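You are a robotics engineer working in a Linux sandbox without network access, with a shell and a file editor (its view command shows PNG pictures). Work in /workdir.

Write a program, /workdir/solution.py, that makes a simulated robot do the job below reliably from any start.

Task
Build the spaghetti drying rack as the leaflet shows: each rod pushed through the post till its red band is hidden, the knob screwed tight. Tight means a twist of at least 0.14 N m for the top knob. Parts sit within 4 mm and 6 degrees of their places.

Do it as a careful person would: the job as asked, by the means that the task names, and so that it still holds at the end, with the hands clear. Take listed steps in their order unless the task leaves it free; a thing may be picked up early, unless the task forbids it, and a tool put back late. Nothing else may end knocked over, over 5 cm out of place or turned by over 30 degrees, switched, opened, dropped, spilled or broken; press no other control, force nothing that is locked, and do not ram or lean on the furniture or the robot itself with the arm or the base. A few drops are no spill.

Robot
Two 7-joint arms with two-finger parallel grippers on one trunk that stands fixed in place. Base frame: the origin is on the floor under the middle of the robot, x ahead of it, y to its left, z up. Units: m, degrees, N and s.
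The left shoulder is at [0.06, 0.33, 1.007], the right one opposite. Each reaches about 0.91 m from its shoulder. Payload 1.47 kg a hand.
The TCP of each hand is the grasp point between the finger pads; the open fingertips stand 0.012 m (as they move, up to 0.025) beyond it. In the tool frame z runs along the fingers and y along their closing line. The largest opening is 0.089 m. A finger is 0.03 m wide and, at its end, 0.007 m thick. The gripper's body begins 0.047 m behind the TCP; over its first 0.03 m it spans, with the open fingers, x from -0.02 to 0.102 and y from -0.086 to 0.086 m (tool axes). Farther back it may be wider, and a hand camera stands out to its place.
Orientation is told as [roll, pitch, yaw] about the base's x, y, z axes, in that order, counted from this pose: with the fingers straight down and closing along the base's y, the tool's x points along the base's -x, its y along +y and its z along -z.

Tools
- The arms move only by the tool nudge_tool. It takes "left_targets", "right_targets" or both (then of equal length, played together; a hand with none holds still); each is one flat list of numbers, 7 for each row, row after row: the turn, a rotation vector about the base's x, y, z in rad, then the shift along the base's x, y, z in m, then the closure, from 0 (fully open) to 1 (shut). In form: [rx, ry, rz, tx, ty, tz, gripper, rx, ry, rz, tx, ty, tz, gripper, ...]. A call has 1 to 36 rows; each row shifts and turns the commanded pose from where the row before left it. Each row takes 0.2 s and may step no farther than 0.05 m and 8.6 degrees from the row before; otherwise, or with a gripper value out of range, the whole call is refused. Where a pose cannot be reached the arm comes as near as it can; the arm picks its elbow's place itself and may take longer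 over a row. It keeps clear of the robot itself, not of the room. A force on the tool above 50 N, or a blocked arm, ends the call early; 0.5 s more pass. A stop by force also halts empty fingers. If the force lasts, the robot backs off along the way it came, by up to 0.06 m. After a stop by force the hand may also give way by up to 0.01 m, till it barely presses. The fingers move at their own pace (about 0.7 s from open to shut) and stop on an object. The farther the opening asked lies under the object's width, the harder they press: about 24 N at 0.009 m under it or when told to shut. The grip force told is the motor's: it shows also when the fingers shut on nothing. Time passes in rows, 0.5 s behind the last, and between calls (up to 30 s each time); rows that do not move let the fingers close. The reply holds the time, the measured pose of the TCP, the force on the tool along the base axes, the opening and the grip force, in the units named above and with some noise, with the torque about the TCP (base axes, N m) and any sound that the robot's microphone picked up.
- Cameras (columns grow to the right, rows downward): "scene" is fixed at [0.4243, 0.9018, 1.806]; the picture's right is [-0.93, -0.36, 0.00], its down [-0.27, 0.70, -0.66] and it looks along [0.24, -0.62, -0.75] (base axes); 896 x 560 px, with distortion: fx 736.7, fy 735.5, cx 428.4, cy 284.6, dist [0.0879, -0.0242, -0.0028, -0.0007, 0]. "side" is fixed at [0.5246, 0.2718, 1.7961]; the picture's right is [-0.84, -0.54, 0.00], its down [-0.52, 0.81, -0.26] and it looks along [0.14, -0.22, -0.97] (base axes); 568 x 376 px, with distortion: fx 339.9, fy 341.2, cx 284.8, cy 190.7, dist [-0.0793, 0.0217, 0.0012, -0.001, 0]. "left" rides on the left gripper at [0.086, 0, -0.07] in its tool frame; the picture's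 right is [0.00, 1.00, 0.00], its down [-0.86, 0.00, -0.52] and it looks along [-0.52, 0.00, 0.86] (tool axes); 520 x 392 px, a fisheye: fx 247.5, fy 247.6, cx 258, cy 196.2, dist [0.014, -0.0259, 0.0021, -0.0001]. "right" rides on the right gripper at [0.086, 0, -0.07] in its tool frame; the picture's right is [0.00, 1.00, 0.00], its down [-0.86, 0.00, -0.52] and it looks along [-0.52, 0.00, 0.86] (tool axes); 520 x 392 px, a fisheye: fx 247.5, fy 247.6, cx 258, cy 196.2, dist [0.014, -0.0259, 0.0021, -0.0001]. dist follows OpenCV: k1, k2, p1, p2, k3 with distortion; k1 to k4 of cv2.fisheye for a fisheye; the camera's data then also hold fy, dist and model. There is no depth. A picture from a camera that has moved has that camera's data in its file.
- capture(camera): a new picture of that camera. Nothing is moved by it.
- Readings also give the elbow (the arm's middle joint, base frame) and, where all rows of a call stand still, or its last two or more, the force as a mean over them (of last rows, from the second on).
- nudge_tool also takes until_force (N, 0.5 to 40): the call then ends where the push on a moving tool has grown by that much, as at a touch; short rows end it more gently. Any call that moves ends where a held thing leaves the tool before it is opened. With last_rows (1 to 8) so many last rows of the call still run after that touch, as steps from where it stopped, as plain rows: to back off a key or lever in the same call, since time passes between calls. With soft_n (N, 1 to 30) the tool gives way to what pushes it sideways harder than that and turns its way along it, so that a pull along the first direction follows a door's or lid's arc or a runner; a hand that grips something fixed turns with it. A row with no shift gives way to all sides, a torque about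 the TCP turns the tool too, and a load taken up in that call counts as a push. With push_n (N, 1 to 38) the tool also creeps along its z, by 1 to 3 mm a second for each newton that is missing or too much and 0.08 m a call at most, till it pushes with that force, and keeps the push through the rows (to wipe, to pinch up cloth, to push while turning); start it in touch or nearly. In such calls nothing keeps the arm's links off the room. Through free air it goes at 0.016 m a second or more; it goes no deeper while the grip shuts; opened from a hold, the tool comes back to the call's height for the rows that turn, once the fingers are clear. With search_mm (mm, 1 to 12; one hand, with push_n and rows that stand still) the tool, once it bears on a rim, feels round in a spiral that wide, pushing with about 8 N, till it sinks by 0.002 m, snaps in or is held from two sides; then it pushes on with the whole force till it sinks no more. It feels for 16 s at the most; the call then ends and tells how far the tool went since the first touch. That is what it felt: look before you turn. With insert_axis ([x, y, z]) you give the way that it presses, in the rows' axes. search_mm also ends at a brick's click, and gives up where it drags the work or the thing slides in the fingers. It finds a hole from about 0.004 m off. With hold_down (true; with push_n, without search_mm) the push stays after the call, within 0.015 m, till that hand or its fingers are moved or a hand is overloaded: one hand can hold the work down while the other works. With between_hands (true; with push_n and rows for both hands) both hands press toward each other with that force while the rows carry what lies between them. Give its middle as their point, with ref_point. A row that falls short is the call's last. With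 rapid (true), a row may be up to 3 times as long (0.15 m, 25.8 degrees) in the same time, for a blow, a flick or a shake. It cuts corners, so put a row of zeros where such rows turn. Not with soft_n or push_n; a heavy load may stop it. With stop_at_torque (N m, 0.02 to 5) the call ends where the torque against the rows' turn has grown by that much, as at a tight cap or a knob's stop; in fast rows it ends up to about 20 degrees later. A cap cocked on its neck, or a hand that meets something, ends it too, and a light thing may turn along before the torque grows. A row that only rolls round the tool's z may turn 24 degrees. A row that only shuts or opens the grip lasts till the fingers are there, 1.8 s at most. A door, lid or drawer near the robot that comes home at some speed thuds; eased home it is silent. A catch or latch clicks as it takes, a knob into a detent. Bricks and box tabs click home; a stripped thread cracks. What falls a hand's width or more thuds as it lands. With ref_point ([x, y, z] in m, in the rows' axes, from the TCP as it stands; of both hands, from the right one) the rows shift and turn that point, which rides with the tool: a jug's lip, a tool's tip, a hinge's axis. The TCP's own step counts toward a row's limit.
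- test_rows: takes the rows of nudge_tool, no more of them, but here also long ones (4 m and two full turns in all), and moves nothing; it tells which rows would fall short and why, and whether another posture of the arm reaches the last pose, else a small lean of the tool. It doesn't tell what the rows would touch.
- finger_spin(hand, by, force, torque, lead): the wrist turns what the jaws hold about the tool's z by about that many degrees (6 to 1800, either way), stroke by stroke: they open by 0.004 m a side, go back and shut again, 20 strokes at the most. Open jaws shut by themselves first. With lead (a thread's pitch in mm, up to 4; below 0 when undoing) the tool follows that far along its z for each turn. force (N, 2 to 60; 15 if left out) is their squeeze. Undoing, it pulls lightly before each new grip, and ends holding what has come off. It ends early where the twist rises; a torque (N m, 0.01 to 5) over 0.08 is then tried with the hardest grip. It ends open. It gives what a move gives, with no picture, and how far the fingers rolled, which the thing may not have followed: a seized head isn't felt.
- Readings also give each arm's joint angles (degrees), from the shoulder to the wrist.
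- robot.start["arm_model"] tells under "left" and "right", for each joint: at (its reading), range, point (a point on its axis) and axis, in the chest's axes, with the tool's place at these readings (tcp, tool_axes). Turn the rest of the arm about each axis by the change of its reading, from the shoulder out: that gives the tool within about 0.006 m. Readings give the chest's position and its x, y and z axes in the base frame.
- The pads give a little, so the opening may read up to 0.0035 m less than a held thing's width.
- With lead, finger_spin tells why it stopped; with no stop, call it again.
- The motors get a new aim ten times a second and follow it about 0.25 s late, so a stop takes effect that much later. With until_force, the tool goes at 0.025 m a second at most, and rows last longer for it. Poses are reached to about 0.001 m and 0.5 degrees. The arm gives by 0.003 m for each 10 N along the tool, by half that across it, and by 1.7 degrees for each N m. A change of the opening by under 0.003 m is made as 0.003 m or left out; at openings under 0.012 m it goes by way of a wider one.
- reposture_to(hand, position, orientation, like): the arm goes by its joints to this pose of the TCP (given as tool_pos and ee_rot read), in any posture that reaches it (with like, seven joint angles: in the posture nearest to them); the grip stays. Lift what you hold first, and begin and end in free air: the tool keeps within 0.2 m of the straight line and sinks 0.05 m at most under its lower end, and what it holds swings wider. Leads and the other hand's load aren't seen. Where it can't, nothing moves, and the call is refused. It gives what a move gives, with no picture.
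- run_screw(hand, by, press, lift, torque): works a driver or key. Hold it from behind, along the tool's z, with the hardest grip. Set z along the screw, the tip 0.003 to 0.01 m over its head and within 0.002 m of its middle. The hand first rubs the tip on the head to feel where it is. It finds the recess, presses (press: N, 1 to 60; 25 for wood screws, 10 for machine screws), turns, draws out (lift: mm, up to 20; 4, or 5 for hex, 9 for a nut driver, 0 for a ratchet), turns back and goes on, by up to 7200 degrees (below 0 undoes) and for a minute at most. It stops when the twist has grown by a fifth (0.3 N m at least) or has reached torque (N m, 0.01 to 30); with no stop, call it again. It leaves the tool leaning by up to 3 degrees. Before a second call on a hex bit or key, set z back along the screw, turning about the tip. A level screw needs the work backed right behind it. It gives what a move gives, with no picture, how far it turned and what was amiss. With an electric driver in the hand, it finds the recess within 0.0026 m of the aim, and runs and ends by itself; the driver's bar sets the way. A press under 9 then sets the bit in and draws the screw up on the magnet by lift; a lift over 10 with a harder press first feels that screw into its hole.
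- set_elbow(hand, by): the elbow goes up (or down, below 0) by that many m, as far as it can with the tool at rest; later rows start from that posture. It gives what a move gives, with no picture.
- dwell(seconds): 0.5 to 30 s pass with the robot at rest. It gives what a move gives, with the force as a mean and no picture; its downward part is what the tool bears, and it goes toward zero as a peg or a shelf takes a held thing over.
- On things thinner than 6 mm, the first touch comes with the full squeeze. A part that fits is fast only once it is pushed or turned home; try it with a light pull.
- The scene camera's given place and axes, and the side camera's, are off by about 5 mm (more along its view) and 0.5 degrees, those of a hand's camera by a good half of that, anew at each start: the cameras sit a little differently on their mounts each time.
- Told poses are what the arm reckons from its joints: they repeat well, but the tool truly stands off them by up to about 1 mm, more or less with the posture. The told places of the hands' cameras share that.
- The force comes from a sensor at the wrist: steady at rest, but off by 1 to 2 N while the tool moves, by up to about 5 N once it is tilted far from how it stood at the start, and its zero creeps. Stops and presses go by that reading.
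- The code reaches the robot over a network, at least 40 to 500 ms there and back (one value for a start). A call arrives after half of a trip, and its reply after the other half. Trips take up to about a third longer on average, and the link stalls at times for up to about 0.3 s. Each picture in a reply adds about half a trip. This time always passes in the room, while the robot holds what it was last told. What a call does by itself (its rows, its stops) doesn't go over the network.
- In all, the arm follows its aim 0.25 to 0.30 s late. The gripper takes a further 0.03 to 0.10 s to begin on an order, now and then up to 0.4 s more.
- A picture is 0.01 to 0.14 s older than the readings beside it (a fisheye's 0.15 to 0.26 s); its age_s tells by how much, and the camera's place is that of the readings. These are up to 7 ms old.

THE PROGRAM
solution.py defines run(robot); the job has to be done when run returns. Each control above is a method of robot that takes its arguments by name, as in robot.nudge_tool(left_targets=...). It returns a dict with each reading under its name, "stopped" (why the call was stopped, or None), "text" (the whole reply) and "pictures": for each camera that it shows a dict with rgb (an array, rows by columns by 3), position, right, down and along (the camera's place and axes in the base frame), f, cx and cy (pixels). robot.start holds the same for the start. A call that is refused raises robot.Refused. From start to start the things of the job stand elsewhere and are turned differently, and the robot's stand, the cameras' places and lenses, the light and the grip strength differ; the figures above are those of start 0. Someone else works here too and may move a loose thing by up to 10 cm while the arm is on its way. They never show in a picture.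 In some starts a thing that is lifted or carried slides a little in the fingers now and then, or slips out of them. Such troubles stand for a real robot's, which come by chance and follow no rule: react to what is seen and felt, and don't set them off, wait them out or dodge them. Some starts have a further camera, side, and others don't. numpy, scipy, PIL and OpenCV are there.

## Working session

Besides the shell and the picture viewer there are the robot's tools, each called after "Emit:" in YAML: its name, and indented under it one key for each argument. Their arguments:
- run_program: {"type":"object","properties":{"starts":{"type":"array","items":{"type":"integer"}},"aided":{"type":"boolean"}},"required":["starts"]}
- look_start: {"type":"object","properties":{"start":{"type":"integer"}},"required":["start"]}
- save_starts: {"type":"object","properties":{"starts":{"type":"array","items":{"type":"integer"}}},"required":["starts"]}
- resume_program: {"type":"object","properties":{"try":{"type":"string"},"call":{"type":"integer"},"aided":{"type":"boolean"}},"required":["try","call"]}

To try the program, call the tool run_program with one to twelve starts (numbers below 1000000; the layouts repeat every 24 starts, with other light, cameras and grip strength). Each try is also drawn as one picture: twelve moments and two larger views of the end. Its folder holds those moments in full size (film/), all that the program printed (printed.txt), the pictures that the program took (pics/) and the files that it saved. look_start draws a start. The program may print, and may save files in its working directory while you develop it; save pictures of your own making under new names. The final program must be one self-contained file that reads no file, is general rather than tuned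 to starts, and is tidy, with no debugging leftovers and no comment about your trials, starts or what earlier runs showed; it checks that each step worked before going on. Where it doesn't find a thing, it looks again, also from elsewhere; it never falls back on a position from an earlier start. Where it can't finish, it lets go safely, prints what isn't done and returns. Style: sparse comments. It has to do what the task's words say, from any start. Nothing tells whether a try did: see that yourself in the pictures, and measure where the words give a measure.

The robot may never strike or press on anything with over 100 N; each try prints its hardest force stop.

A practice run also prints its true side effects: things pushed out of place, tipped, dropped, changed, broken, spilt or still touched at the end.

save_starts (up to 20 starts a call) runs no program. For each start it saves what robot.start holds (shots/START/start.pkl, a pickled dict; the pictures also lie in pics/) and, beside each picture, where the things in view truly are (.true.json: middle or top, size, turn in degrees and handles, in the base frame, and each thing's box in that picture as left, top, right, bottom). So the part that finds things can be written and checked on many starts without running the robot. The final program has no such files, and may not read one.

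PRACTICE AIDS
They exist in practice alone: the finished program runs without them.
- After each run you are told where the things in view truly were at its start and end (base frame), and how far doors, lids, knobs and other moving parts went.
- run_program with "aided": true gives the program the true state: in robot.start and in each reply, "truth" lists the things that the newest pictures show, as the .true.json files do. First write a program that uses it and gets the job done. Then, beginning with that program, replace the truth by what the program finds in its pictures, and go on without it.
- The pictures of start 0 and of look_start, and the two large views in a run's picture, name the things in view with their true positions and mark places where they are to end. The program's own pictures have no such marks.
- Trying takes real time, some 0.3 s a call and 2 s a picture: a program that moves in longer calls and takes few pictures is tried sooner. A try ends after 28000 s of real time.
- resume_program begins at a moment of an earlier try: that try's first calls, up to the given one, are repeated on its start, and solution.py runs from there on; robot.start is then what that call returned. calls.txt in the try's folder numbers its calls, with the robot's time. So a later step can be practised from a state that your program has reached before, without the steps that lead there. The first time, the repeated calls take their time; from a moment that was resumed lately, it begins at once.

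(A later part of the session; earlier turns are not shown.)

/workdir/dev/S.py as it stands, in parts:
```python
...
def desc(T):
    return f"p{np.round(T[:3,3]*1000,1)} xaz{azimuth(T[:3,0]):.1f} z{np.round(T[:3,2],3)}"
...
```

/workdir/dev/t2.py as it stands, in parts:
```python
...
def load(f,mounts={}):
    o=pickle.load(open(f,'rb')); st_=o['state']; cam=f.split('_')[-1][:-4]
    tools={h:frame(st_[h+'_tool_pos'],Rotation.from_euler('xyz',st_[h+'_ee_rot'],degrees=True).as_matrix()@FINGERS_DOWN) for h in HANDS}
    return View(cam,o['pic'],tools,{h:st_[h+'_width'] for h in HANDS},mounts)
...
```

```bash
cd /workdir; cat dev/short.sh; cat dev/tr.sh; cat dev/w1.py; cat dev/devtail.py; cat dev/mk.sh; grep -n -i "trouble\|step\b" runs/038_start202/log.txt | head -60 | cut -c1-170
```

```text
#!/bin/sh
# short.sh folder from to [width]
sed -n "$2,$3p" runs/$1/log.txt | sed -e 's/mm \[/ [/g' -e 's/deg / /g' -e 's/  */ /g' -e 's/\[ /[/g' -e 's/ \]/]/g' -e 's/-0\. /0 /g' -e 's/-0\.\]/0]/g' -e 's/0\. /0 /g' -e 's/0\.\]/0]/g' -e 's/, /,/g' -e 's/; the commanded pose is now the measured one//' | cut -c1-${4:-170}
#!/bin/sh
# tr.sh run [width]: trouble lines of a batch
for d in runs/$1_*; do echo "== $d $(tail -1 $d/log.txt)"; grep -nE "^Trouble|^Clearing|^Looking|Error|\[call|draw_near|rise|band -?[1-9]" $d/log.txt | sed -e 's/; the commanded pose is now the measured one//' -e 's/approached as far as the arm can//' -e 's/(1 is at the shoulder)//' -e 's/nudge_tool //' | cut -c1-${2:-150} | head -${3:-14}; done
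from S import *
import S,glob,sys,time as T_
class Rob:
    Refused=KeyError
def job(run):
    st=sorted(glob.glob(run+'/s*.pkl'),key=lambda s:int(s.split('/s')[-1][:-4]))[0]
    r=Rob(); r.start=dict(pickle.load(open(st,'rb'))['start']); J=restore(r,st)
    for h in HANDS:
        J.reading[h+'_tool_pos']=HOME[h][:3,3]; J.reading[h+'_ee_rot']=Rotation.from_matrix(HOME[h][:3,:3]@FINGERS_DOWN).as_euler('xyz',degrees=True)
    return J
if __name__=='__main__':
  for run in sorted(glob.glob('../runs/029_*')+glob.glob('../runs/030_*')+glob.glob('../runs/033_*')):
    J=job(run); S._cs(J)
    if not J.parts(Knob): print(run[-3:],'no knob'); continue
    knob=J.part(Knob); out=[]; t=T_.time()
    for _ in range(4):
        if abs(knob.axis[2])>.7: knob.pose=frame(knob.middle)@turn(EX,0 if knob.axis[2]>0 else 180)@shift(z=-KNOB_H/2)
        if knob.axis[2]>.7 and J.handy(knob.at) and J.knob_grasp(knob) is not None: break
        def pick():
            for g,o,ps in J.knob_moves(knob):
                for h in HANDS:
                    if J.can_take(h,knob,g,o):
                        for p in ps:
                            if J.can_put(h,knob,p@g,o): return h,p,g
        r=pick()
        if not r: out.append('NONE'); break
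        knob.pose=r[1]; out.append(f"{r[0][0]} {np.round(knob.middle[:2],2)} in{(knob.middle[0]-J.table_edge)*100:.0f} ax{np.round(knob.axis,1)}")
    if out: print(run[-3:],int(run[-3:])%24,*out,sep=' | ',end=f' {T_.time()-t:.0f}s\n')

# ======== dev helpers
import pickle, time, os
np.set_printoptions(precision=4, suppress=True, linewidth=170)
def draw(view, bodies, name, others=(), sc=2):
    im = cv2.resize(view.rgb[:, :, ::-1], None, fx=sc, fy=sc, interpolation=cv2.INTER_CUBIC)
    cam = view.pose
    solids = view.solids + [(b.world(view.tools) @ at, half) for b in list(bodies)+list(others) for at, half in b.shape.solids]
    for b in bodies:
        w = b.world(view.tools); e = b.shape.edges(apply(inv(w), cam[:3, 3])); P = apply(w, e[:, :3]); h = hidden(P, cam[:3, 3], solids)
        for u, hh in zip(view.project(P), h):
            if not hh and abs(u).max()<3000:
                c=np.round(u * sc + (sc-1)/2).astype(int)
                if sc>1: cv2.circle(im, tuple(c), 1, (255, 255, 0), -1)
                elif 0<=c[0]<im.shape[1] and 0<=c[1]<im.shape[0]: im[c[1],c[0]]=(255,255,0)
    if name: cv2.imwrite(name, im)
    return im
def desc(T):
    return f"p{np.round(T[:3,3]*1000,1)} xaz{azimuth(T[:3,0]):.1f} z{np.round(T[:3,2],3)}"
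def rel(T):
    v=untwist(T); return f"{np.round(v[:3]*1000,1)}mm {np.round(np.degrees(v[3:]),1)}deg"
def st(A,h,t=''):
    r=A.reading; print(f"{t} t{r['time_s']} {r[h+'_tool_pos']} {r[h+'_ee_rot']} F{r[h+'_contact_force']} T{r[h+'_wrist_torque']} w{r[h+'_width']} g{r[h+'_gripper_force']}", 'STOP' if A.stopped else '')
_look=Arms.look; _call=Arms.call; _n=[0,0]
def look(self,camera):
    n=_n[1]; v=_look(self,camera); _n[0]+=1; self.truth=self.reading.get('truth'); v.n=_n[0]
    if _n[1]>n+1: print(f'  v{v.n} took {_n[1]-n} pictures')
    pickle.dump(dict(camera=camera,pic=self.reading['pictures'][camera],tools=v.tools,widths=v.widths,truth=self.truth,mounts=dict(self.mounts)),open(f'v{_n[0]:03d}.pkl','wb'))
    return v
def call(self,control,**kw):
    _n[1]+=1
    r=_call(self,control,**kw)
    extra=[l for l in self.text.split('\n') if not l.startswith(('left_','right_','chest','time_s')) and 'joints allow' not in l and 'stops so far' not in l and l!=self.stopped and l.strip()]
    if control=='capture': return r
    if (self.stopped and "as much as was asked" not in self.stopped) or extra: print(f"  [call {_n[1]} {control} t{self.reading['time_s']}]",self.stopped or "",extra or "",*[np.round(self.reading[h+"_joint angles"]).astype(int).tolist() for h in HANDS if "reach" in self.text and h+"_targets" in kw])
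    return r
Arms.look=look; Arms.call=call
def loadv(f,mounts=None):
    o=pickle.load(open(f,'rb')); v=View(o['camera'],o['pic'],o['tools'],o['widths'],o['mounts'] if mounts is None else mounts); v.truth=o['truth']; return v
def tru(A,name):
    return [t for t in (A.truth or []) if t['name']==name and 'centre' in t]
def trs(A,*names):
    print('   truth',[(t['name'],t['centre'],t.get('yaw'),t.get('tilt')) for n in names for t in tru(A,n)])
def terr(b,truth,tools):
    n={'feet':'lower foot','post':'rack post','rod':'drying rod','knob':'top knob'}.get(b.shape.name,b.shape.name)
    c=apply(b.world(tools),(0,0,b.shape.middle)); T=[t for t in truth or [] if t['name']==n and 'centre' in t]
    if not T: return '?'
    return np.round(min((c-t['centre'] for t in T),key=norm)*1e3).astype(int).tolist()
_play=Arms.play; _feel=Arms.feel; _ch=Workshop.check_hold; _fr=Job.fit_rack; _rf=Workshop.refit; _cs=Job.choose_site
def feel(self,hand,way,force,step=.004):
    a=self.tool(hand); r=_feel(self,hand,way,force,step); print(f'  feel {hand} {norm(way)*1e3:.0f} went {norm((self.tool(hand)-a)[:3,3])*1e3:.1f} {r} F{self.force(hand)}'); return r
def ch(self,body,views=None):
    old=body.pose
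    try: _ch(self,body,views)
    finally: print(f'  v{_n[0]} hold {body.shape.name} {body.score:.2f} moved {rel(inv(body.pivot())@inv(old)@body.pose@body.pivot())} err {terr(body,self.truth,self.tools())} w{self.width(body.hand)}')
def fr(self,views,reach=3):
    old=[b.pose for b in (self.base,self.post) if b]
    try: _fr(self,views,reach)
    finally: print(f'  v{_n[0]} rack',*[f'{b.score:.2f} {rel(inv(o)@b.pose)} err {terr(b,self.truth,self.tools())};' for b,o in zip((self.base,self.post),old)], f'tilt {angle(self.post.axis,EZ):.1f}' if self.post else '')
def rf(self,views,body,**k):
    old=body.pose
    try: _rf(self,views,body,**k)
    finally: print(f'  v{_n[0]} refit {body.shape.name} {body.score:.2f} {rel(inv(old)@body.pose)} err {terr(body,self.truth,self.tools())}')
def cs(self):
    _cs(self); print('  site',self.site,'room',self.room([b for b in self.loose if isinstance(b.shape,(LowerFoot,Knob))])[0][tuple(np.round((self.site-GRID[0,0])[:2]/CELL).astype(int))])
Arms.feel=feel; Workshop.check_hold=ch; Job.fit_rack=fr; Workshop.refit=rf; Job.choose_site=cs
_sv=Job.survey
def sv(self,thorough):
    try: _sv(self,thorough)
    finally: print(f'  v{_n[0]} survey',[(b.shape.name[:3],round(b.score,2),terr(b,self.truth,self.tools())) for b in self.bodies if b.shape.name!='rod' or b.score<.8], 'rods',sum(b.shape.name=='rod' for b in self.loose))
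Job.survey=sv
import builtins,sys,traceback
_run=run
def run(robot):
    log=open('log.txt','w'); pr=builtins.print; g=globals()
    g['print']=lambda *a,**k:(pr(*a,**k,file=log),log.flush())
    t=time.time()
    try: _run(robot)
    except Exception: print(traceback.format_exc()[-900:])
    print('real',round(time.time()-t)); 
    pr(open('log.txt').read().strip().split('\n')[-2][:200])
_ns=Job.next_step; _bo=band_offset; _sp=Job.spin_rack; _ka=knob_at; _dn=Workshop.draw_near; _so=stud_offset; _mr=Job.measure_rods; _gh=Workshop.go_home; _rp=Arms.repose; _cr=Job.centre_rod; _br=Job.bring; _tr=threaded_rods
def pack(b): return b and (type(b.shape).__name__, getattr(b.shape,'rods',None), getattr(b.shape,'seated',None), b.pose, b.hand)
def unpack(t): return t and Body(Post(t[1],t[2]) if t[0]=='Post' else globals()[t[0]](), t[3], t[4])
KEEP='mounts aim closure came_from table table_edge bare site tight checks_due lift lost'.split()
def ns(self):
    r=_ns(self); print('STEP',r[0],self.reading['time_s'],'call',_n[1])
    if self.bare is not None:
        pickle.dump(dict({k:getattr(self,k) for k in KEEP},loose=[pack(b) for b in self.loose],rack=[pack(b) for b in (self.base,self.post,self.knob)],start={k:v for k,v in self.robot.start.items() if k not in('pictures','truth')}),open(f"s{self.reading['time_s']:.0f}.pkl",'wb'))
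    return r
def restore(robot,path):
    S=pickle.load(open(path,'rb')); now=dict(robot.start)
    for k,v in S['start'].items(): robot.start.setdefault(k,v)
    J=Job(robot)
    for k in KEEP: setattr(J,k,S.get(k,getattr(J,k)))
    J.table_edge=GRID[(J.bare[:, abs(GRID[0, :, 1]) < 0.4].mean(1) > 0.5).argmax(), 0, 0]
    J.loose=[unpack(t) for t in S['loose']]; J.base,J.post,J.knob=[unpack(t) for t in S['rack']]; J.built=[b for b in (J.base,J.post,J.knob) if b]
    return J
def true_offs(J):
    T=[t for t in J.truth or [] if 'centre' in t]; p=[t for t in T if t['name']=='rack post']; o=[]
    for k in range(J.post.shape.filled if p else 0):
        h=J.post.pose@hole_frame(k); c=[np.array(t['centre']) for t in T if t['name']=='drying rod' and abs(t['centre'][2]-h[2,3])<.009]
        o.append(round(float((c[0]-p[0]['centre']-J.post.axis*(h[2,3]-p[0]['centre'][2]))@h[:3,2]*1e3),1) if c else None)
    return o
def band_offset(*a):
    r=_bo(*a); print(f'  band {r*1e3:.0f}'); return r
def stud_offset(view,*a):
    r=_so(view,*a); print(f'    stud {view.camera} {np.round(r*1e3,1)}'); return r
def threaded_rods(view,post,known):
    r=_tr(view,post,known); print(f'    v{view.n} rods',*[f'{apply(inv(post.pose@hole_frame(k)),b.at)[2]*1e3:.1f}' if b else '-' for k,b in enumerate(r)]); return r
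def mr(self):
    try: _mr(self)
    finally: print('  offs',np.round(np.array(self.post.shape.rods)*1e3,1),'true',true_offs(self))
def cr(self,k,a):
    print('  centre',k+1); _cr(self,k,a)
def sp(self,d,lift=0):
    a=azimuth(self.post.pose[:3,0])
    try: return _sp(self,d,lift)
    finally: print(f'  spin {d:.0f} lift {lift} -> {wrap(azimuth(self.post.pose[:3,0])-a):.0f}; hand {azimuth(self.aim[LEFT][:3,0]):.0f}')
def knob_at(*a):
    r=_ka(*a); print(f'  knob_at {r.score:.2f} mid {np.round(r.middle,3)} axis {np.round(r.axis,2)}'); return r
def dn(self,body):
    print('  draw_near',body.shape.name,np.round(body.middle,3)); return _dn(self,body)
def br(self,body,*a):
    print('  bring',body.shape.name,np.round(body.middle,3),round(azimuth(body.axis))); return _br(self,body,*a)
def rp(self,hand,goal):
    j=self.joints(hand); r=_rp(self,hand,goal); print('  repose',hand,r,j.astype(int).tolist(),self.joints(hand).astype(int).tolist()); return r
Job.next_step=ns; Job.spin_rack=sp; Workshop.draw_near=dn; Job.measure_rods=mr; Job.centre_rod=cr; Job.bring=br; Arms.repose=rp
#!/bin/sh
# mk.sh [extra files]: builds solution.py from src + extras
cd /workdir; cat src/*.py dev/devtail.py > dev/S.py
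if [ $# -gt 0 ]; then cat dev/S.py "$@" > solution.py; else cat src/*.py > solution.py; fi
1:STEP finding the parts 0.0 call 0
6:STEP the lower foot 67.7 call 22
15:STEP the upper foot 128.5 call 40
24:STEP the post 160.4 call 62
36:STEP rod 1 246.2 call 102
64:STEP rod 2 344.9 call 156
86:STEP rod 3 411.0 call 194
108:STEP rod 4 480.6 call 235
133:STEP rod 5 552.3 call 278
157:STEP rod 6 624.0 call 320
173:Trouble with rod 6: the right hand did not arrive (stopped in row 6 (right hand): the held thing left the tool; the commanded pose is now the measured one).
179:STEP rod 6 705.9 call 367
198:STEP rod 7 768.4 call 401
208:Trouble with rod 7: the right hand did not arrive (stopped in row 6 (right hand): the held thing left the tool; the commanded pose is now the measured one).
213:STEP rod 7 825.6 call 434
250:Trouble with rod 7: the rack is not where it was.
259:STEP rod 7 1044.9 call 545
272:Trouble with rod 7: no free way for the right hand.
280:STEP rod 7 1198.1 call 608
291:Trouble with rod 7: no free way for the right hand.
299:STEP rod 7 1347.8 call 669
310:Trouble with rod 7: no free way for the right hand.
318:STEP rod 7 1496.5 call 731
339:STEP rod 8 1570.2 call 771
346:Trouble with rod 8: the rack is not where it was.
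351:STEP rod 8 1602.7 call 791
372:STEP rod 9 1677.2 call 831
376:Trouble with rod 9: the rack is not where it was.
383:STEP rod 9 1700.8 call 845
397:Trouble with rod 9: no free way for the right hand.
405:STEP rod 9 1832.9 call 904
423:STEP centring the rods up to rod 9 1903.9 call 939
432:STEP the knob 1933.7 call 952
463:STEP tightening the knob 2013.8 call 1008
473:STEP centring the rods up to rod 9 2198.1 call 1030
482:STEP None 2237.9 call 1044
```

```bash
cd /workdir; sh dev/short.sh 038_start202 198 406 200
```

```text
STEP rod 7 768.4 call 401
 v116 rack 0.95 [0.1 -0.1 0] [0 0 0] err ?; 0.84 [0.1 -0.1 0.1] [0 0 -0.6] err ?; tilt 0.2
 spin -19 lift 0.0 -> -6; hand 63
 v117 rack 0.91 [0 -0.2 0] [0 0 -0.3] err ?; 0.86 [0 0.1 0] [0 -0.1 -0.7] err ?; tilt 0.2
 v118 rack 0.97 [0.2 0 0] [0 0 0.1] err ?; 0.83 [0.1 0 -0.1] [0 0 -0.1] err ?; tilt 0.6
 spin -21 lift 0.0 -> -9; hand 86
 v119 refit rod 0.95 [0.1 0.9 1.4] [-0.1 0.2 0] err ?
 v120 refit rod 0.94 [-0.5 -0.2 0.1] [-0.1 -0.1 0] err ?
 feel right 30 went 25.0 True F[1. -0.1 0.3]
 [call 419 nudge_tool t795.6] stopped in row 6 (right hand): the held thing left the tool 
Trouble with rod 7: the right hand did not arrive (stopped in row 6 (right hand): the held thing left the tool).
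 feel left 60 went 59.9 False F[-0.2 -0.1 0]
 v123 rack 0.94 [0.1 1.8 0] [0 0 0] err ?; 0.78 [0.2 1.5 -1.2] [0.2 0.6 1.1] err ?; tilt 0.0
 band 0
 v125 survey [('fee',0.94,'?'),('pos',0.78,'?'),('kno',0.83,'?')] rods 3
STEP rod 7 825.6 call 434
 v126 rack 0.91 [-0.2 -1.9 0] [0 0 -0.3] err ?; 0.89 [-0.5 -0.1 0.9] [0 0.1 -1.] err ?; tilt 0.1
 v127 rack 0.96 [0.3 0.3 0] [0 0 0.3] err ?; 0.82 [0.9 -0.6 0.1] [-0.2 -0.1 -0.1] err ?; tilt 0.2
 v128 refit rod 0.94 [-0.4 0.4 0.3] [-0.1 0.2 0] err ?
 v129 refit rod 0.94 [-0.2 -0.2 -0.1] [0.1 0 0] err ?
 feel right 30 went 24.0 True F[2. -0.1 0.3]
 feel right 5 went 0.4 True F[1.4 0.1 0.8]
 v130 refit rod 0.94 [-0.1 0.5 -1.6] [0.4 -0.2 0] err ?
 v131 refit rod 0.93 [-0.5 0.5 -0.4] [0.1 0 0] err ?
 feel right 30 went 30.8 False F[0.7 0.2 -0.1]
 v132 hold rod 0.88 moved [-0.1 -0.5 -0.3] [-0.1 -0.1 0.1] err ? w0.0115
 v133 hold rod 0.94 moved [0.3 -0.1 0.4] [0 -0.2 0] err ? w0.0115
 v133 rack 0.91 [-2.3 1.4 0] [0 0 -0.2] err ?; 0.69 [-1.6 0.8 -1.4] [0.8 -0.3 0.8] err ?; tilt 0.7
 v134 hold rod 0.91 moved [0.3 0.3 0.3] [0 -0.3 0] err ? w0.0115
 v134 rack 0.89 [0.5 0.5 0] [0 0 0] err ?; 0.65 [-0.5 0.7 0] [0.1 0.2 -0.3] err ?; tilt 0.7
 feel right 16 went 16.2 False F[0.2 -0.2 0]
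 feel right 119 went 28.0 True F[0.4 -0.2 -0.2]
 feel right 92 went 21.8 True F[0.1 0.2 0.1]
 v136 rack 0.64 [7.2 4.6 0] [0 0 -0.8] err ?; 0.41 [1.3 -1.2 2.6] [-0.4 -0.2 5.1] err ?; tilt 0.4
 v137 hold rod 0.86 moved [-0.1 -0.4 0] [0.6 -0.7 -0.3] err ? w0.0115
 v137 rack 0.93 [0 0.4 0] [0 0 0.1] err ?; 0.59 [0.9 -0.3 -0.4] [0 0.4 -2.1] err ?; tilt 0.3
 feel right 16 went 14.9 False F[0 -2.8 0.3]
 feel right 122 went 8.4 True F[0.3 -0.1 0]
 feel right 114 went 10.6 True F[0.2 0.1 -0.1]
 v139 rack 0.70 [5.9 1.5 0] [0 0 0.8] err ?; 0.32 [6. 1.2 0] [0 0 0] err ?; tilt 0.3
 v140 hold rod 0.85 moved [-2.2 0.5 -1.5] [-0.2 0.8 0.1] err ? w0.0115
 v140 rack 0.90 [0.3 0.1 0] [0 0 0] err ?; 0.43 [-0.6 0.8 0.8] [0.4 0.6 0.7] err ?; tilt 0.9
 feel right 16 went 16.1 False F[0.1 0.1 -0.1]
 feel right 120 went 14.9 True F[0.4 0.1 -0.1]
 feel right 105 went 6.8 True F[0.3 -0.1 0.4]
 v142 rack 0.46 [0.1 6. 0.1] [0 0 0.1] err ?; 0.22 [0.4 6. 0] [0 0 0] err ?; tilt 0.9
 v143 hold rod 0.85 moved [-0.6 0.2 -0.6] [-0.1 1.8 0.1] err ? w0.0115
 v143 rack 0.62 [-0.2 0.3 0] [0 0 0.1] err ?; 0.11 [-0.2 0.3 0] [0 0 0] err ?; tilt 0.9
 feel right 16 went 16.7 False F[0.2 0.1 -0.2]
 feel right 119 went 24.7 True F[0.8 0.1 0.1]
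 feel right 95 went 5.9 True F[0.3 -0.4 0.1]
 v145 rack 0.16 [0 0 0] [0 0 0] err ?; 0.16 [0 0 0] [0 0 0] err ?; tilt 0.9
Trouble with rod 7: the rack is not where it was.
 feel right 86 went 40.3 True F[0.5 0.3 0.5]
 feel right 60 went 60.2 False F[0.9 0.5 -0.1]
 feel left 60 went 60.2 False F[-0.3 0 0.3]
 v148 rack 0.42 [4.8 8.8 0] [0 0 -2.2] err ?; 0.24 [5.2 8.6 -0.1] [0 0 0] err ?; tilt 0.9
 v148 rack 0.92 [0.1 0 0] [0 0 0] err ?; 0.82 [-0.1 -0.1 0.5] [0.1 -0.1 -2.5] err ?; tilt 0.1
 repose right True [85,-20,-52,77,150,-74,-163] [31,-40,-17,117,-15,59,7]
 band 0
 v154 survey [('fee',0.92,'?'),('pos',0.82,'?'),('rod',0.79,'?'),('kno',0.77,'?')] rods 3
STEP rod 7 1044.9 call 545
 v155 rack 0.90 [-0.1 -1.3 0] [0 0 -0.2] err ?; 0.87 [0 -0.4 0.4] [-0.1 0 -1.6] err ?; tilt 0.1
 v156 rack 0.95 [0 0 0] [0 0 0] err ?; 0.83 [-0.1 -0.1 0.1] [-0.1 0 -0.8] err ?; tilt 0.1
 v157 rack 0.98 [0.1 0 0] [0 0 0.1] err ?; 0.81 [0 0 0] [0 0 -0.5] err ?; tilt 0.3
 spin -13 lift 0.0 -> -2; hand 84
 v158 refit rod 0.94 [0.3 -0.4 0.4] [0.1 0.2 0] err ?
 v159 refit rod 0.95 [-0.2 -0.4 -0.2] [0.1 0 0] err ?
 feel right 30 went 23.2 True F[1.4 0 0.8]
 feel right 7 went 0.6 True F[2.2 0.5 1.2]
 v160 refit rod 0.95 [-0.1 0.4 -0.8] [0.3 0 0] err ?
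 v161 refit rod 0.95 [0 1. -0.9] [0.3 0 0] err ?
 feel right 30 went 30.4 False F[0.3 0.6 0.2]
 v162 hold rod 0.88 moved [0.2 -0.3 -0.1] [-0.2 -0.1 0.1] err ? w0.0115
Trouble with rod 7: no free way for the right hand.
 feel right 84 went 40.7 True F[0.8 0.8 0.6]
 feel right 60 went 61.0 False F[0.9 0.1 0.4]
 feel left 60 went 60.2 False F[-0.4 -0.1 0.2]
 v165 rack 0.93 [-0.8 0.9 0] [0 0 -0.3] err ?; 0.81 [-0.6 1. -0.7] [0.4 -0.1 1.5] err ?; tilt 0.2
 repose right True [96,-26,-52,78,139,-78,-156] [31,-40,-17,117,-15,59,6]
 band 0
 v171 survey [('fee',0.93,'?'),('pos',0.81,'?'),('kno',0.74,'?')] rods 3
STEP rod 7 1198.1 call 608
 v172 rack 0.94 [0.1 -1. 0] [0 0 -0.3] err ?; 0.84 [-0.2 -0.7 0.6] [-0.2 0.1 -1.2] err ?; tilt 0.1
 v173 rack 0.98 [0.4 0 0] [0 0 0.4] err ?; 0.83 [0.2 -0.2 -0.1] [0 0 -0.2] err ?; tilt 0.1
 v174 refit rod 0.93 [0.2 0 0.2] [0.2 0.2 0] err ?
 v175 refit rod 0.93 [-0.2 -0.3 0.1] [0 -0.1 0] err ?
 feel right 30 went 24.2 True F[1.1 0.3 0.7]
 feel right 5 went 0.4 True F[0.9 0.4 0.8]
 v176 refit rod 0.95 [-0.3 0.2 -1.6] [0.4 0 0] err ?
 v177 refit rod 0.95 [-0.2 1.3 -1.] [0.3 -0.1 0] err ?
 feel right 30 went 30.0 False F[0.6 0.1 0.4]
 v178 hold rod 0.89 moved [0.4 -0.6 0] [-0.1 -0.1 0.1] err ? w0.0115
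Trouble with rod 7: no free way for the right hand.
 feel right 85 went 40.7 True F[0.8 0.2 0.5]
 feel right 60 went 59.4 False F[0.6 0.3 0.5]
 feel left 60 went 59.9 False F[-1.1 -0.1 0.2]
 v181 rack 0.93 [-0.3 1.4 -0.1] [0 0 -0.2] err ?; 0.79 [-0.2 1.1 -0.6] [0.3 0 1.6] err ?; tilt 0.2
 repose right True [96,-26,-52,78,139,-78,-156] [31,-40,-17,117,-16,59,7]
 band 0
 v187 survey [('fee',0.93,'?'),('pos',0.79,'?'),('rod',0.78,'?'),('kno',0.73,'?')] rods 3
STEP rod 7 1347.8 call 669
 v188 rack 0.92 [0.3 -1.2 0] [0 0 -0.2] err ?; 0.84 [-0.2 -0.3 0.2] [-0.1 0.1 -1.] err ?; tilt 0.0
 v189 rack 0.98 [-0.1 0 0] [0 0 0.3] err ?; 0.81 [0.5 -0.6 0.3] [-0.1 -0.1 -0.5] err ?; tilt 0.1
 v190 refit rod 0.95 [-0.1 -0.2 0.2] [0.2 0.2 0] err ?
 v191 refit rod 0.94 [-0.3 -0.2 0.1] [0 0 0] err ?
 feel right 30 went 24.9 True F[1.1 0.2 0.7]
 feel right 5 went 0.8 True F[2.3 0.7 1.5]
 v192 refit rod 0.94 [0.1 0.3 -1.5] [0.3 -0.1 0] err ?
 v193 refit rod 0.94 [-0.4 0.6 -0.4] [0.2 0 0] err ?
 feel right 30 went 30.8 False F[0.6 0.2 0.5]
 v194 hold rod 0.91 moved [-0.6 -0.1 -0.5] [0 0 0] err ? w0.0115
Trouble with rod 7: no free way for the right hand.
 feel right 86 went 40.4 True F[0.9 0.2 0.7]
 feel right 60 went 60.3 False F[0.7 0.2 0.5]
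 feel left 60 went 59.5 False F[-0.8 -0.4 0.4]
 v197 rack 0.93 [-0.2 1.1 -0.1] [0 0 -0.1] err ?; 0.80 [-0.2 0.9 -0.5] [0.3 0 1.5] err ?; tilt 0.2
 repose right True [96,-26,-52,78,139,-78,-156] [31,-39,-17,117,-15,59,7]
 band 0
 v203 survey [('fee',0.93,'?'),('pos',0.8,'?'),('kno',0.76,'?')] rods 3
STEP rod 7 1496.5 call 731
 v204 rack 0.93 [0.3 -1.2 0] [0 0 -0.2] err ?; 0.85 [-0.4 -0.3 0.1] [-0.1 0.1 -1.4] err ?; tilt 0.1
 v205 rack 0.98 [0.1 -0.1 0] [0 0 0.4] err ?; 0.81 [0.4 -0.8 0.6] [-0.2 -0.1 -0.2] err ?; tilt 0.1
 v206 refit rod 0.94 [0 -0.1 0.4] [0.1 0.2 0] err ?
 v207 refit rod 0.93 [0.1 -0.2 0] [-0.1 0 0] err ?
 feel right 30 went 26.2 True F[1.5 0.2 1.8]
 v208 hold rod 0.86 moved [-0.4 -0.2 -0.7] [0.2 -0.1 -0.1] err ? w0.0115
 v209 hold rod 0.92 moved [0.5 0.1 1.] [0.1 0 -0.1] err ? w0.0115
 v209 rack 0.92 [-2.1 1.4 0] [0 0 -0.3] err ?; 0.74 [-1.6 0.9 -1.2] [0.6 -0.3 0.5] err ?; tilt 0.6
 v210 hold rod 0.87 moved [0.1 0.1 0.3] [-0.1 0 0] err ? w0.0115
 v210 rack 0.91 [0 0.3 0] [0 0 0.1] err ?; 0.73 [-0.6 0.6 0.1] [0.2 0.1 0.5] err ?; tilt 0.7
 feel right 16 went 15.7 False F[0.5 -0.2 0.1]
 feel right 120 went 119.3 False F[-0.1 -0.7 0.3]
 v211 hold rod 0.90 moved [-0.2 -0.2 -0.1] [0.1 -0.9 0] err ? w0.0115
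 v211 rack 0.86 [-0.4 0.7 0] [0 0 0.4] err ?; 0.76 [0.3 0.7 -0.9] [-0.3 0.4 -0.6] err ?; tilt 0.4
 feel right 20 went 18.0 False F[-2.1 -2.4 0.3]
 feel right 1 went 1.5 False F[-0.3 -0.2 -0.2]
 feel right 1 went 1.6 False F[0 -0.2 -0.2]
 feel right 1 went 1.3 False F[-0.2 -0.5 -0.1]
 v213 rack 0.77 [1.6 -1.8 0] [0 0 -0.8] err ?; 0.75 [0.9 -0.3 0.4] [0 -0.2 -1.] err ?; tilt 0.4
 band 0
STEP rod 8 1570.2 call 771
 v214 rack 0.95 [1. -0.3 0] [0 0 0.4] err ?; 0.87 [0.7 -0.6 1.2] [-0.2 0 0.4] err ?; tilt 0.2
 v215 rack 0.97 [0.1 0 0] [0 0 0.1] err ?; 0.88 [0 -0.1 0] [0 0 0] err ?; tilt 0.3
 spin -28 lift 0.0 -> -0; hand 88
 v216 rack 0.45 [0.2 -0.2 0] [0 0 0.1] err ?; 0.80 [-0.6 -0.3 -0.4] [0 0.1 0.1] err ?; tilt 0.6
 spin -21 lift 0.005 -> -5; hand 67
 v217 rack 0.39 [0 0 0] [0 0 0] err ?; 0.24 [0 0 0] [0 0 0] err ?; tilt 0.6
Trouble with rod 8: the rack is not where it was.
 feel left 60 went 59.6 False F[-0.8 -0.5 0]
 v220 rack 0.48 [-0.6 0.9 -0.1] [0 0 0.6] err ?; 0.69 [-2.9 0.1 3.3] [0.2 -0.9 1.6] err ?; tilt 1.4
 band 0
 v220 survey [('fee',0.48,'?'),('pos',0.69,'?'),('kno',0.76,'?')] rods 2
STEP rod 8 1602.7 call 791
 v221 rack 0.34 [-0.4 -0.7 0.2] [0 0 0] err ?; 0.82 [-0.4 -0.7 0.2] [-0.1 0.2 -1.] err ?; tilt 1.2
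 v222 rack 0.38 [-1.5 -0.7 0.5] [0 0 0] err ?; 0.80 [-1.5 -0.7 0.5] [-0.2 0.3 -0.4] err ?; tilt 0.8
 v223 rack 0.28 [-0.6 -0.1 0] [0 0 0] err ?; 0.62 [-0.6 -0.1 0] [0 0.1 -0.2] err ?; tilt 0.2
 spin -26 lift 0.005 -> -11; hand 88
 v224 refit rod 0.95 [0.6 -1.1 -0.1] [0.2 0.1 0] err ?
 v225 refit rod 0.95 [-0.6 -0.1 0.1] [-0.1 0.1 0] err ?
 feel right 30 went 26.7 True F[1.3 0.5 0.9]
 v226 hold rod 0.85 moved [0.1 -0.5 -0.4] [0.1 -0.3 0] err ? w0.0115
 v227 hold rod 0.88 moved [0.1 0.2 0.7] [0 0.2 0] err ? w0.0115
 v227 rack 0.55 [-0.8 -0.2 0] [0 0 -0.1] err ?; 0.65 [-0.8 -0.2 -1.4] [0.6 -0.3 -1.7] err ?; tilt 0.7
 v228 hold rod 0.86 moved [-0.2 -0.1 0.5] [0 0 0] err ? w0.0115
 v228 rack 0.50 [-0.6 0 0] [0 0 0] err ?; 0.60 [0 0 -0.2] [0 0 -1.6] err ?; tilt 0.7
 feel right 16 went 16.9 False F[0.4 0 0.3]
 feel right 120 went 27.9 True F[-0.2 0.5 0.2]
 feel right 92 went 91.8 False F[-1.1 -0.4 0.2]
 v229 hold rod 0.81 moved [-1.9 0 -0.3] [1.9 -1.5 -1.1] err ? w0.0124
 v229 rack 0.22 [0.1 0.5 0] [0 0 0] err ?; 0.61 [0.1 0.5 0] [-0.8 0.6 -0.5] err ?; tilt 0.4
 feel right 23 went 22.9 False F[-2. -0.6 0.1]
 v231 rack 0.26 [-0.6 0.1 -0.1] [0 0 0] err ?; 0.58 [-0.6 0.1 -0.1] [-0.2 0 2.7] err ?; tilt 0.5
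 band 0
STEP rod 9 1677.2 call 831
 v232 rack 0.23 [-0.4 0 0.7] [0 0 0] err ?; 0.57 [-0.4 0 0.7] [-0.1 0.2 0.8] err ?; tilt 1.0
 spin -24 lift 0.005 -> -1; hand 64
 v233 rack 0.32 [0 0 0] [0 0 0] err ?; 0.16 [0 0 0] [0 0 0] err ?; tilt 1.0
Trouble with rod 9: the rack is not where it was.
 feel left 60 went 59.7 False F[-0.4 -0.3 0]
 v236 rack 0.39 [0 0 0] [0 0 0] err ?; 0.26 [0 0 0] [0 0 0] err ?; tilt 1.0
 v236 rack 0.88 [0 -0.6 -0.5] [0 0 0] err ?; 0.82 [0.1 -0.6 -0.7] [0.1 0 2.1] err ?; tilt 0.1
 band 0
 knob_at 0.85 mid [0.587 0.282 0.766] axis [-0.03 0.05 1.]
 v236 survey [('fee',0.88,'?'),('pos',0.82,'?'),('kno',0.85,'?')] rods 1
STEP rod 9 1700.8 call 845
 v237 rack 0.91 [0.9 -0.5 0] [0 0 0] err ?; 0.89 [0.1 -0.1 0.1] [0 -0.1 -0.9] err ?; tilt 0.1
 v238 rack 0.89 [-0.2 0 0] [0 0 0] err ?; 0.88 [0.2 -0.1 0.7] [-0.1 -0.1 -1.] err ?; tilt 0.1
 v239 rack 0.87 [-0.9 0 0] [0 0 -0.2] err ?; 0.70 [-0.3 0.1 0.2] [0 0.1 -0.6] err ?; tilt 0.7
 spin -31 lift 0.005 -> -3; hand 85
 v240 rack 0.99 [0 0 0] [0 0 0] err ?; 0.88 [-1. 0.4 0] [0.1 0.2 0.1] err ?; tilt 0.8
 spin -18 lift 0.005 -> -1; hand 67
 v241 rack 0.87 [0.2 0.3 0] [0 0 0] err ?; 0.86 [-2.1 -0.4 -0.3] [-0.2 -0.9 -0.2] err ?; tilt 0.2
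 v242 rack 0.97 [-0.3 0 0] [0 0 -0.1] err ?; 0.78 [-2.5 -0.2 0.1] [-0.1 0.5 0.1] err ?; tilt 1.7
 spin -25 lift 0.005 -> -17; hand 88
 v243 refit rod 0.95 [0.3 -2.2 -0.4] [0.4 0.3 0] err ?
 v244 refit rod 0.96 [-0.4 -0.1 0.2] [0 -0.1 0] err ?
 feel right 30 went 25.7 True F[1.1 0.4 0.6]
 v245 hold rod 0.85 moved [0.1 -0.2 0.5] [-0.1 -0.3 0.1] err ? w0.0115
Trouble with rod 9: no free way for the right hand.
 feel right 87 went 40.0 True F[0.8 0.4 0.6]
 repose right True [90,-22,-53,77,146,-75,-161] [31,-40,-17,117,-16,59,7]
 feel left 60 went 59.7 False F[-0.4 -0.3 0.4]
 v248 rack 0.95 [-0.8 1. -0.4] [0 0 0.3] err ?; 0.75 [-2.2 1.1 -0.7] [0.1 -1.5 2.7] err ?; tilt 0.4
 band 0
 knob_at 0.79 mid [0.611 0.287 0.766] axis [-0.02 -0.01 1.]
 v254 survey [('fee',0.95,'?'),('pos',0.75,'?'),('kno',0.79,'?')] rods 1
STEP rod 9 1832.9 call 904
 v255 rack 0.94 [1.5 -1.2 0] [0 0 -0.1] err ?; 0.88 [-0.2 0.1 0.6] [0 0 -0.5] err ?; tilt 0.4
```

```bash
cd /workdir; ls runs/038_start202 | grep -v "^v\|^s[0-9]" ; grep -n "t9[0-9][0-9]\|  8[6-9][0-9]\." runs/038_start202/calls.txt | head -5; head -5 runs/038_start202/calls.txt | cut -c1-300; sed -n 455,480p runs/038_start202/calls.txt | cut -c1-250
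```

```text
calls.txt
film
film.png
log.txt
pics
printed.txt
solution.py
1 4.0 s reposture_to
2 8.2 s reposture_to
3 8.6 s capture
4 9.0 s capture
5 9.4 s capture
455 690.6 s nudge_tool
456 691.0 s capture
457 691.2 s test_rows
458 695.2 s nudge_tool
459 697.7 s nudge_tool
460 703.3 s reposture_to
461 703.4 s test_rows
462 705.9 s nudge_tool
463 713.2 s nudge_tool
464 713.4 s test_rows
465 718.0 s nudge_tool
466 718.4 s capture
467 720.8 s nudge_tool
468 721.2 s capture
469 722.5 s nudge_tool
470 724.4 s nudge_tool
471 724.5 s test_rows
472 727.2 s nudge_tool
473 728.9 s nudge_tool
474 729.3 s capture
475 730.9 s nudge_tool
476 731.3 s capture
477 732.6 s nudge_tool
478 735.4 s nudge_tool
479 736.5 s nudge_tool
480 738.3 s nudge_tool
```

```bash
cd /workdir/dev; python3 pv.py 400 038_start202:133 038_start202:134 038_start202:135 038_start202:136 038_start202:137 038_start202:138 038_start202:141 038_start202:145 2>&1 | tail -3; cat pv.py
```

```text
import sys,pickle,cv2,numpy as np
ims=[]
for a in sys.argv[2:]:
    r,n=a.split(':'); o=pickle.load(open(f'/workdir/runs/{r}/v{int(n):03d}.pkl','rb')); im=o['pic']['rgb'][...,2::-1]
    w=int(sys.argv[1]); im=cv2.resize(np.ascontiguousarray(im),(w,w*392//520),interpolation=cv2.INTER_AREA); cv2.putText(im,a[-7:]+' '+o['camera'],(4,14),0,.45,(0,255,255)); ims.append(im)
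cv2.imwrite('/workdir/dev/v/a.png',np.hstack(ims))
```

```bash
cd /workdir/dev; python3 pv.py 400 038_start202:133 038_start202:134 038_start202:135 038_start202:136; cp v/a.png v/b.png; python3 pv.py 400 038_start202:137 038_start202:138 038_start202:141 038_start202:145; python3 -c "
import cv2,numpy as np
cv2.imwrite('v/a.png',np.vstack([cv2.imread('v/b.png'),cv2.imread('v/a.png')]))"
python3 - <<'E'
from S import *
for n in range(131,146):
    o=pickle.load(open(f'../runs/038_start202/v{n:03d}.pkl','rb')); print(n,o['camera'],desc(o['tools']['right']),'| L',np.round(o['tools']['left'][:3,3]*1e3,1),o['widths'], list(o['pic'].keys())[:0])
E
```

```text
131 right p[ 578.7 -404.1  818.1] xaz11.1 z[ 0.841  0.158 -0.518] | L [ 587.9   30.  1042.7] {'left': 0.0357, 'right': 0.0196} []
132 right p[ 578.6 -405.1  823.7] xaz11.1 z[ 0.84   0.158 -0.52 ] | L [ 587.9   30.  1042.7] {'left': 0.0357, 'right': 0.0115} []
133 right p[ 556.8 -232.3 1009.5] xaz84.1 z[ 0.102  0.852 -0.513] | L [ 587.9   30.  1042.7] {'left': 0.0357, 'right': 0.0115} []
134 right p[ 563.7 -213.6 1006. ] xaz84.4 z[ 0.08   0.868 -0.489] | L [ 587.9   30.  1042.7] {'left': 0.0357, 'right': 0.0115} []
135 left p[ 565.2 -212.7 1005.1] xaz82.6 z[ 0.093  0.868 -0.488] | L [ 590.7   39.1 1043.2] {'left': 0.0357, 'right': 0.0115} []
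136 right p[ 565.2 -212.7 1005.1] xaz82.6 z[ 0.093  0.868 -0.488] | L [ 590.7   39.1 1043.2] {'left': 0.0357, 'right': 0.0115} []
137 right p[ 582.2 -214.5 1007.7] xaz89.0 z[ 0.015  0.874 -0.485] | L [ 590.7   39.1 1043.2] {'left': 0.0357, 'right': 0.0115} []
138 left p[ 576.  -210.  1010.1] xaz85.9 z[ 0.059  0.876 -0.479] | L [ 594.5   54.9 1043.8] {'left': 0.0357, 'right': 0.0115} []
139 right p[ 576.  -210.  1010.1] xaz85.9 z[ 0.059  0.876 -0.479] | L [ 594.5   54.9 1043.8] {'left': 0.0357, 'right': 0.0115} []
140 right p[ 578.4 -207.5 1010.1] xaz86.4 z[ 0.052  0.876 -0.479] | L [ 594.5   54.9 1043.8] {'left': 0.0357, 'right': 0.0115} []
141 left p[ 583.8 -201.3 1012. ] xaz86.0 z[ 0.034  0.867 -0.497] | L [ 598.2   68.3 1043.6] {'left': 0.0357, 'right': 0.0115} []
142 right p[ 583.8 -201.3 1012. ] xaz86.0 z[ 0.034  0.867 -0.497] | L [ 598.2   68.3 1043.6] {'left': 0.0357, 'right': 0.0115} []
143 right p[ 578.7 -199.1 1012.9] xaz86.0 z[ 0.033  0.867 -0.497] | L [ 598.2   68.3 1043.6] {'left': 0.0357, 'right': 0.0115} []
144 left p[ 583.6 -195.3 1012.3] xaz85.7 z[ 0.032  0.85  -0.525] | L [ 600.4   81.7 1043.7] {'left': 0.0357, 'right': 0.012} []
145 right p[ 583.6 -195.3 1012.3] xaz85.7 z[ 0.032  0.85  -0.525] | L [ 600.4   81.7 1043.7] {'left': 0.0357, 'right': 0.012} []
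```

View /workdir/dev/v/a.png

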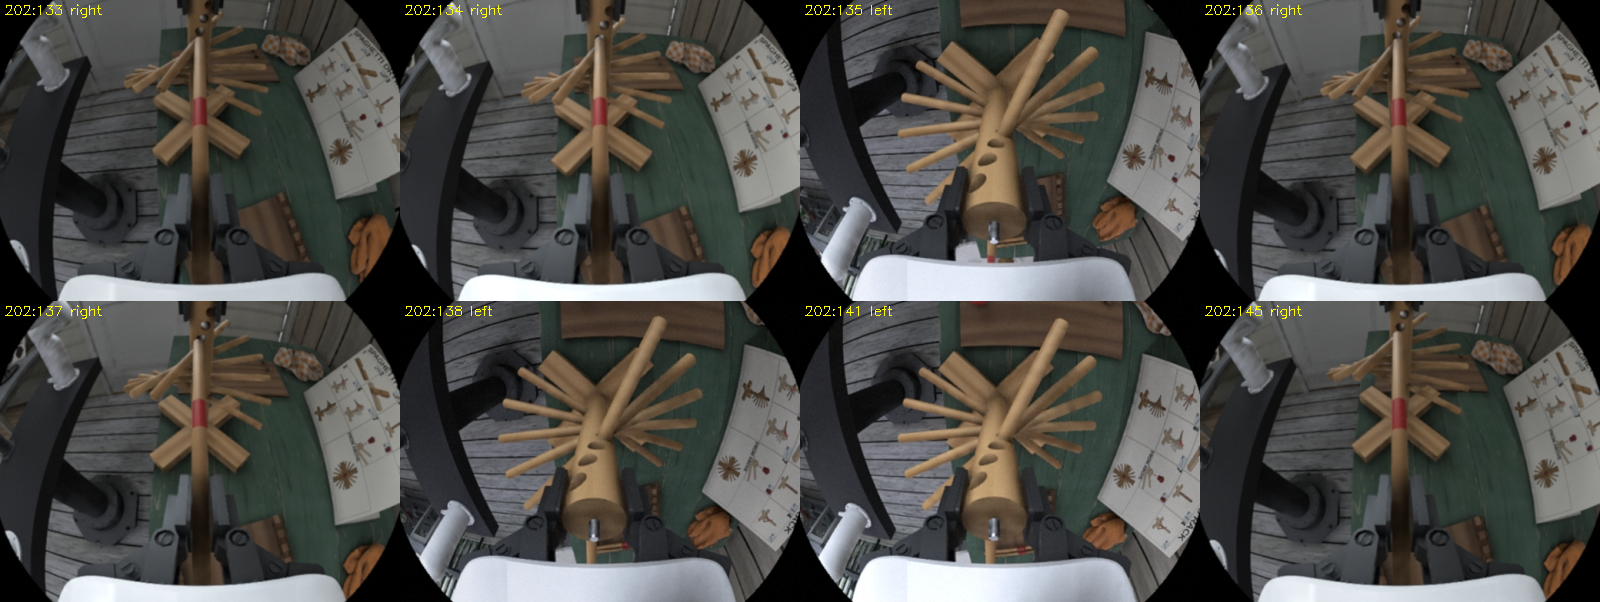

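```bash
cd /workdir; for d in runs/02[9]_* runs/03[0-8]_*; do awk -v d=$d '/^STEP/{s=$2" "$3} /feel right (1[0-2][0-9]) went/{n++; if($6=="True"){j++; printf "%s %s went %s | ", substr(d,6), s, $5; t=1}} END{if(t)print ""; print n+0, j+0 > "/dev/stderr"}' $d/log.txt; done 2>/tmp/cnt; awk '{a+=$1;b+=$2}END{print a,b}' /tmp/cnt; grep -c "no free way" runs/03[3-8]_*/log.txt | grep -v ":0"; grep -h "repose right" runs/03[3-8]_*/log.txt | awk '{print $8,$9}' | tr -d ',' | awk '{k=($1>100||$1<-100)?"flip":"no"; c[k]++}END{for(k in c)print k,c[k]}'
```

```text
030_start139 rod 8 went 67.2 | 030_start139 rod 8 went 85.1 | 
033_start145 rod 5 went 116.1 | 033_start145 rod 8 went 51.8 | 
038_start201 rod 9 went 10.2 | 038_start201 rod 9 went 22.4 | 
038_start202 rod 7 went 28.0 | 038_start202 rod 7 went 8.4 | 038_start202 rod 7 went 10.6 | 038_start202 rod 7 went 14.9 | 038_start202 rod 7 went 6.8 | 038_start202 rod 7 went 24.7 | 038_start202 rod 8 went 27.9 | 
038_start205 rod 7 went 110.4 | 038_start205 rod 8 went 92.7 | 038_start205 rod 8 went 30.8 | 
038_start209 rod 7 went 93.2 | 
525 17
runs/038_start202/log.txt:4
runs/038_start205/log.txt:1
runs/038_start207/log.txt:6
no 83
flip 241
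```

```bash
cd /workdir; grep -n "Trouble\|STEP" runs/038_start207/log.txt | tail -22 | cut -c1-140; n=$(grep -n "STEP the knob" runs/038_start207/log.txt | head -1 | cut -d: -f1); sh dev/short.sh 038_start207 $n $((n+36)) 170
```

```text
111:STEP rod 4 542.4 call 240
133:STEP rod 5 617.4 call 280
152:STEP rod 6 681.9 call 312
174:STEP rod 7 756.7 call 351
192:STEP rod 8 810.5 call 379
214:STEP rod 9 880.3 call 418
232:STEP centring the rods up to rod 9 936.8 call 448
241:STEP the knob 968.4 call 461
243:Trouble with the knob: the knob is not where it was.
248:STEP the knob 1015.1 call 481
254:Trouble with the knob: no free way for the left hand.
260:STEP the knob 1131.1 call 525
266:Trouble with the knob: no free way for the left hand.
272:STEP the knob 1249.9 call 569
278:Trouble with the knob: no free way for the left hand.
284:STEP the knob 1369.2 call 613
290:Trouble with the knob: no free way for the left hand.
296:STEP the knob 1484.4 call 657
302:Trouble with the knob: no free way for the left hand.
308:STEP the knob 1600.8 call 702
314:Trouble with the knob: no free way for the left hand.
320:STEP the knob 1718.5 call 747
STEP the knob 968.4 call 461
 knob_at 0.10 mid [0.616 0.54 0.778] axis [-0.02 1. 0.05]
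Trouble with the knob: the knob is not where it was.
 v140 rack 0.71 [-0.6 0.1 0.2] [0 0 0] err ?; 0.45 [0.5 0.6 -0.8] [-0.1 -0.9 0] err ?; tilt 1.0
 knob_at 0.79 mid [0.715 0.547 0.759] axis [-0.03 -0.01 1.]
 knob_at 0.14 mid [1.102 -0.027 0.759] axis [0.87 -0.49 -0.01]
 v143 survey [('fee',0.71,'?'),('pos',0.45,'?'),('kno',0.79,'?')] rods 0
STEP the knob 1015.1 call 481
 knob_at 0.81 mid [0.715 0.547 0.757] axis [-0.02 0 1.]
 v146 refit knob 0.81 [-0.5 -0.4 0.3] [0 0 0] err ?
 v147 refit knob 0.79 [0 0.1 0.3] [0 0 0] err ?
 feel left 30 went 30.2 False F[0.3 0 0.1]
 v148 hold knob 0.80 moved [-0.8 0.2 1.1] [0.1 -1.4 0] err ? w0.0337
Trouble with the knob: no free way for the left hand.
 feel left 80 went 42.1 True F[0.4 0.2 0.2]
 feel left 60 went 59.6 False F[0.4 0.3 0.3]
 v151 rack 0.69 [0 -0.2 0.1] [0 0 0] err ?; 0.42 [-0.3 0 -0.7] [-0.2 -0.1 0] err ?; tilt 1.2
 knob_at 0.78 mid [0.715 0.546 0.759] axis [-0.01 -0.02 1.]
 v158 survey [('fee',0.69,'?'),('pos',0.42,'?'),('kno',0.78,'?')] rods 0
STEP the knob 1131.1 call 525
 knob_at 0.79 mid [0.715 0.545 0.757] axis [-0.02 0.04 1.]
 v161 refit knob 0.80 [-0.4 0.1 0.6] [0 0 0] err ?
 v162 refit knob 0.80 [0 -0.1 0] [0 0 0] err ?
 feel left 30 went 30.7 False F[0.5 0.2 0.3]
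 v163 hold knob 0.82 moved [-0.9 -0.2 1.1] [0 -0.9 0] err ? w0.0337
Trouble with the knob: no free way for the left hand.
 feel left 79 went 40.8 True F[0.4 0.2 0.7]
 feel left 60 went 59.9 False F[0.1 0.2 0.4]
 v166 rack 0.70 [0.1 0.1 0] [0 0 0] err ?; 0.46 [0.2 -0.1 -0.5] [-0.1 -0.1 0] err ?; tilt 1.3
 knob_at 0.78 mid [0.716 0.546 0.758] axis [-0.02 -0.02 1.]
 v173 survey [('fee',0.7,'?'),('pos',0.46,'?'),('kno',0.77,'?')] rods 0
STEP the knob 1249.9 call 569
 knob_at 0.80 mid [0.716 0.546 0.758] axis [-0.03 0 1.]
 v176 refit knob 0.79 [-0.2 -0.2 0.1] [0 0 0] err ?
 v177 refit knob 0.76 [-0.2 -0.2 0.4] [0 0 0] err ?
 feel left 30 went 30.1 False F[0.1 0 0.1]
 v178 hold knob 0.82 moved [-0.8 0.8 0.8] [-0.3 -1. 0] err ? w0.0337
```

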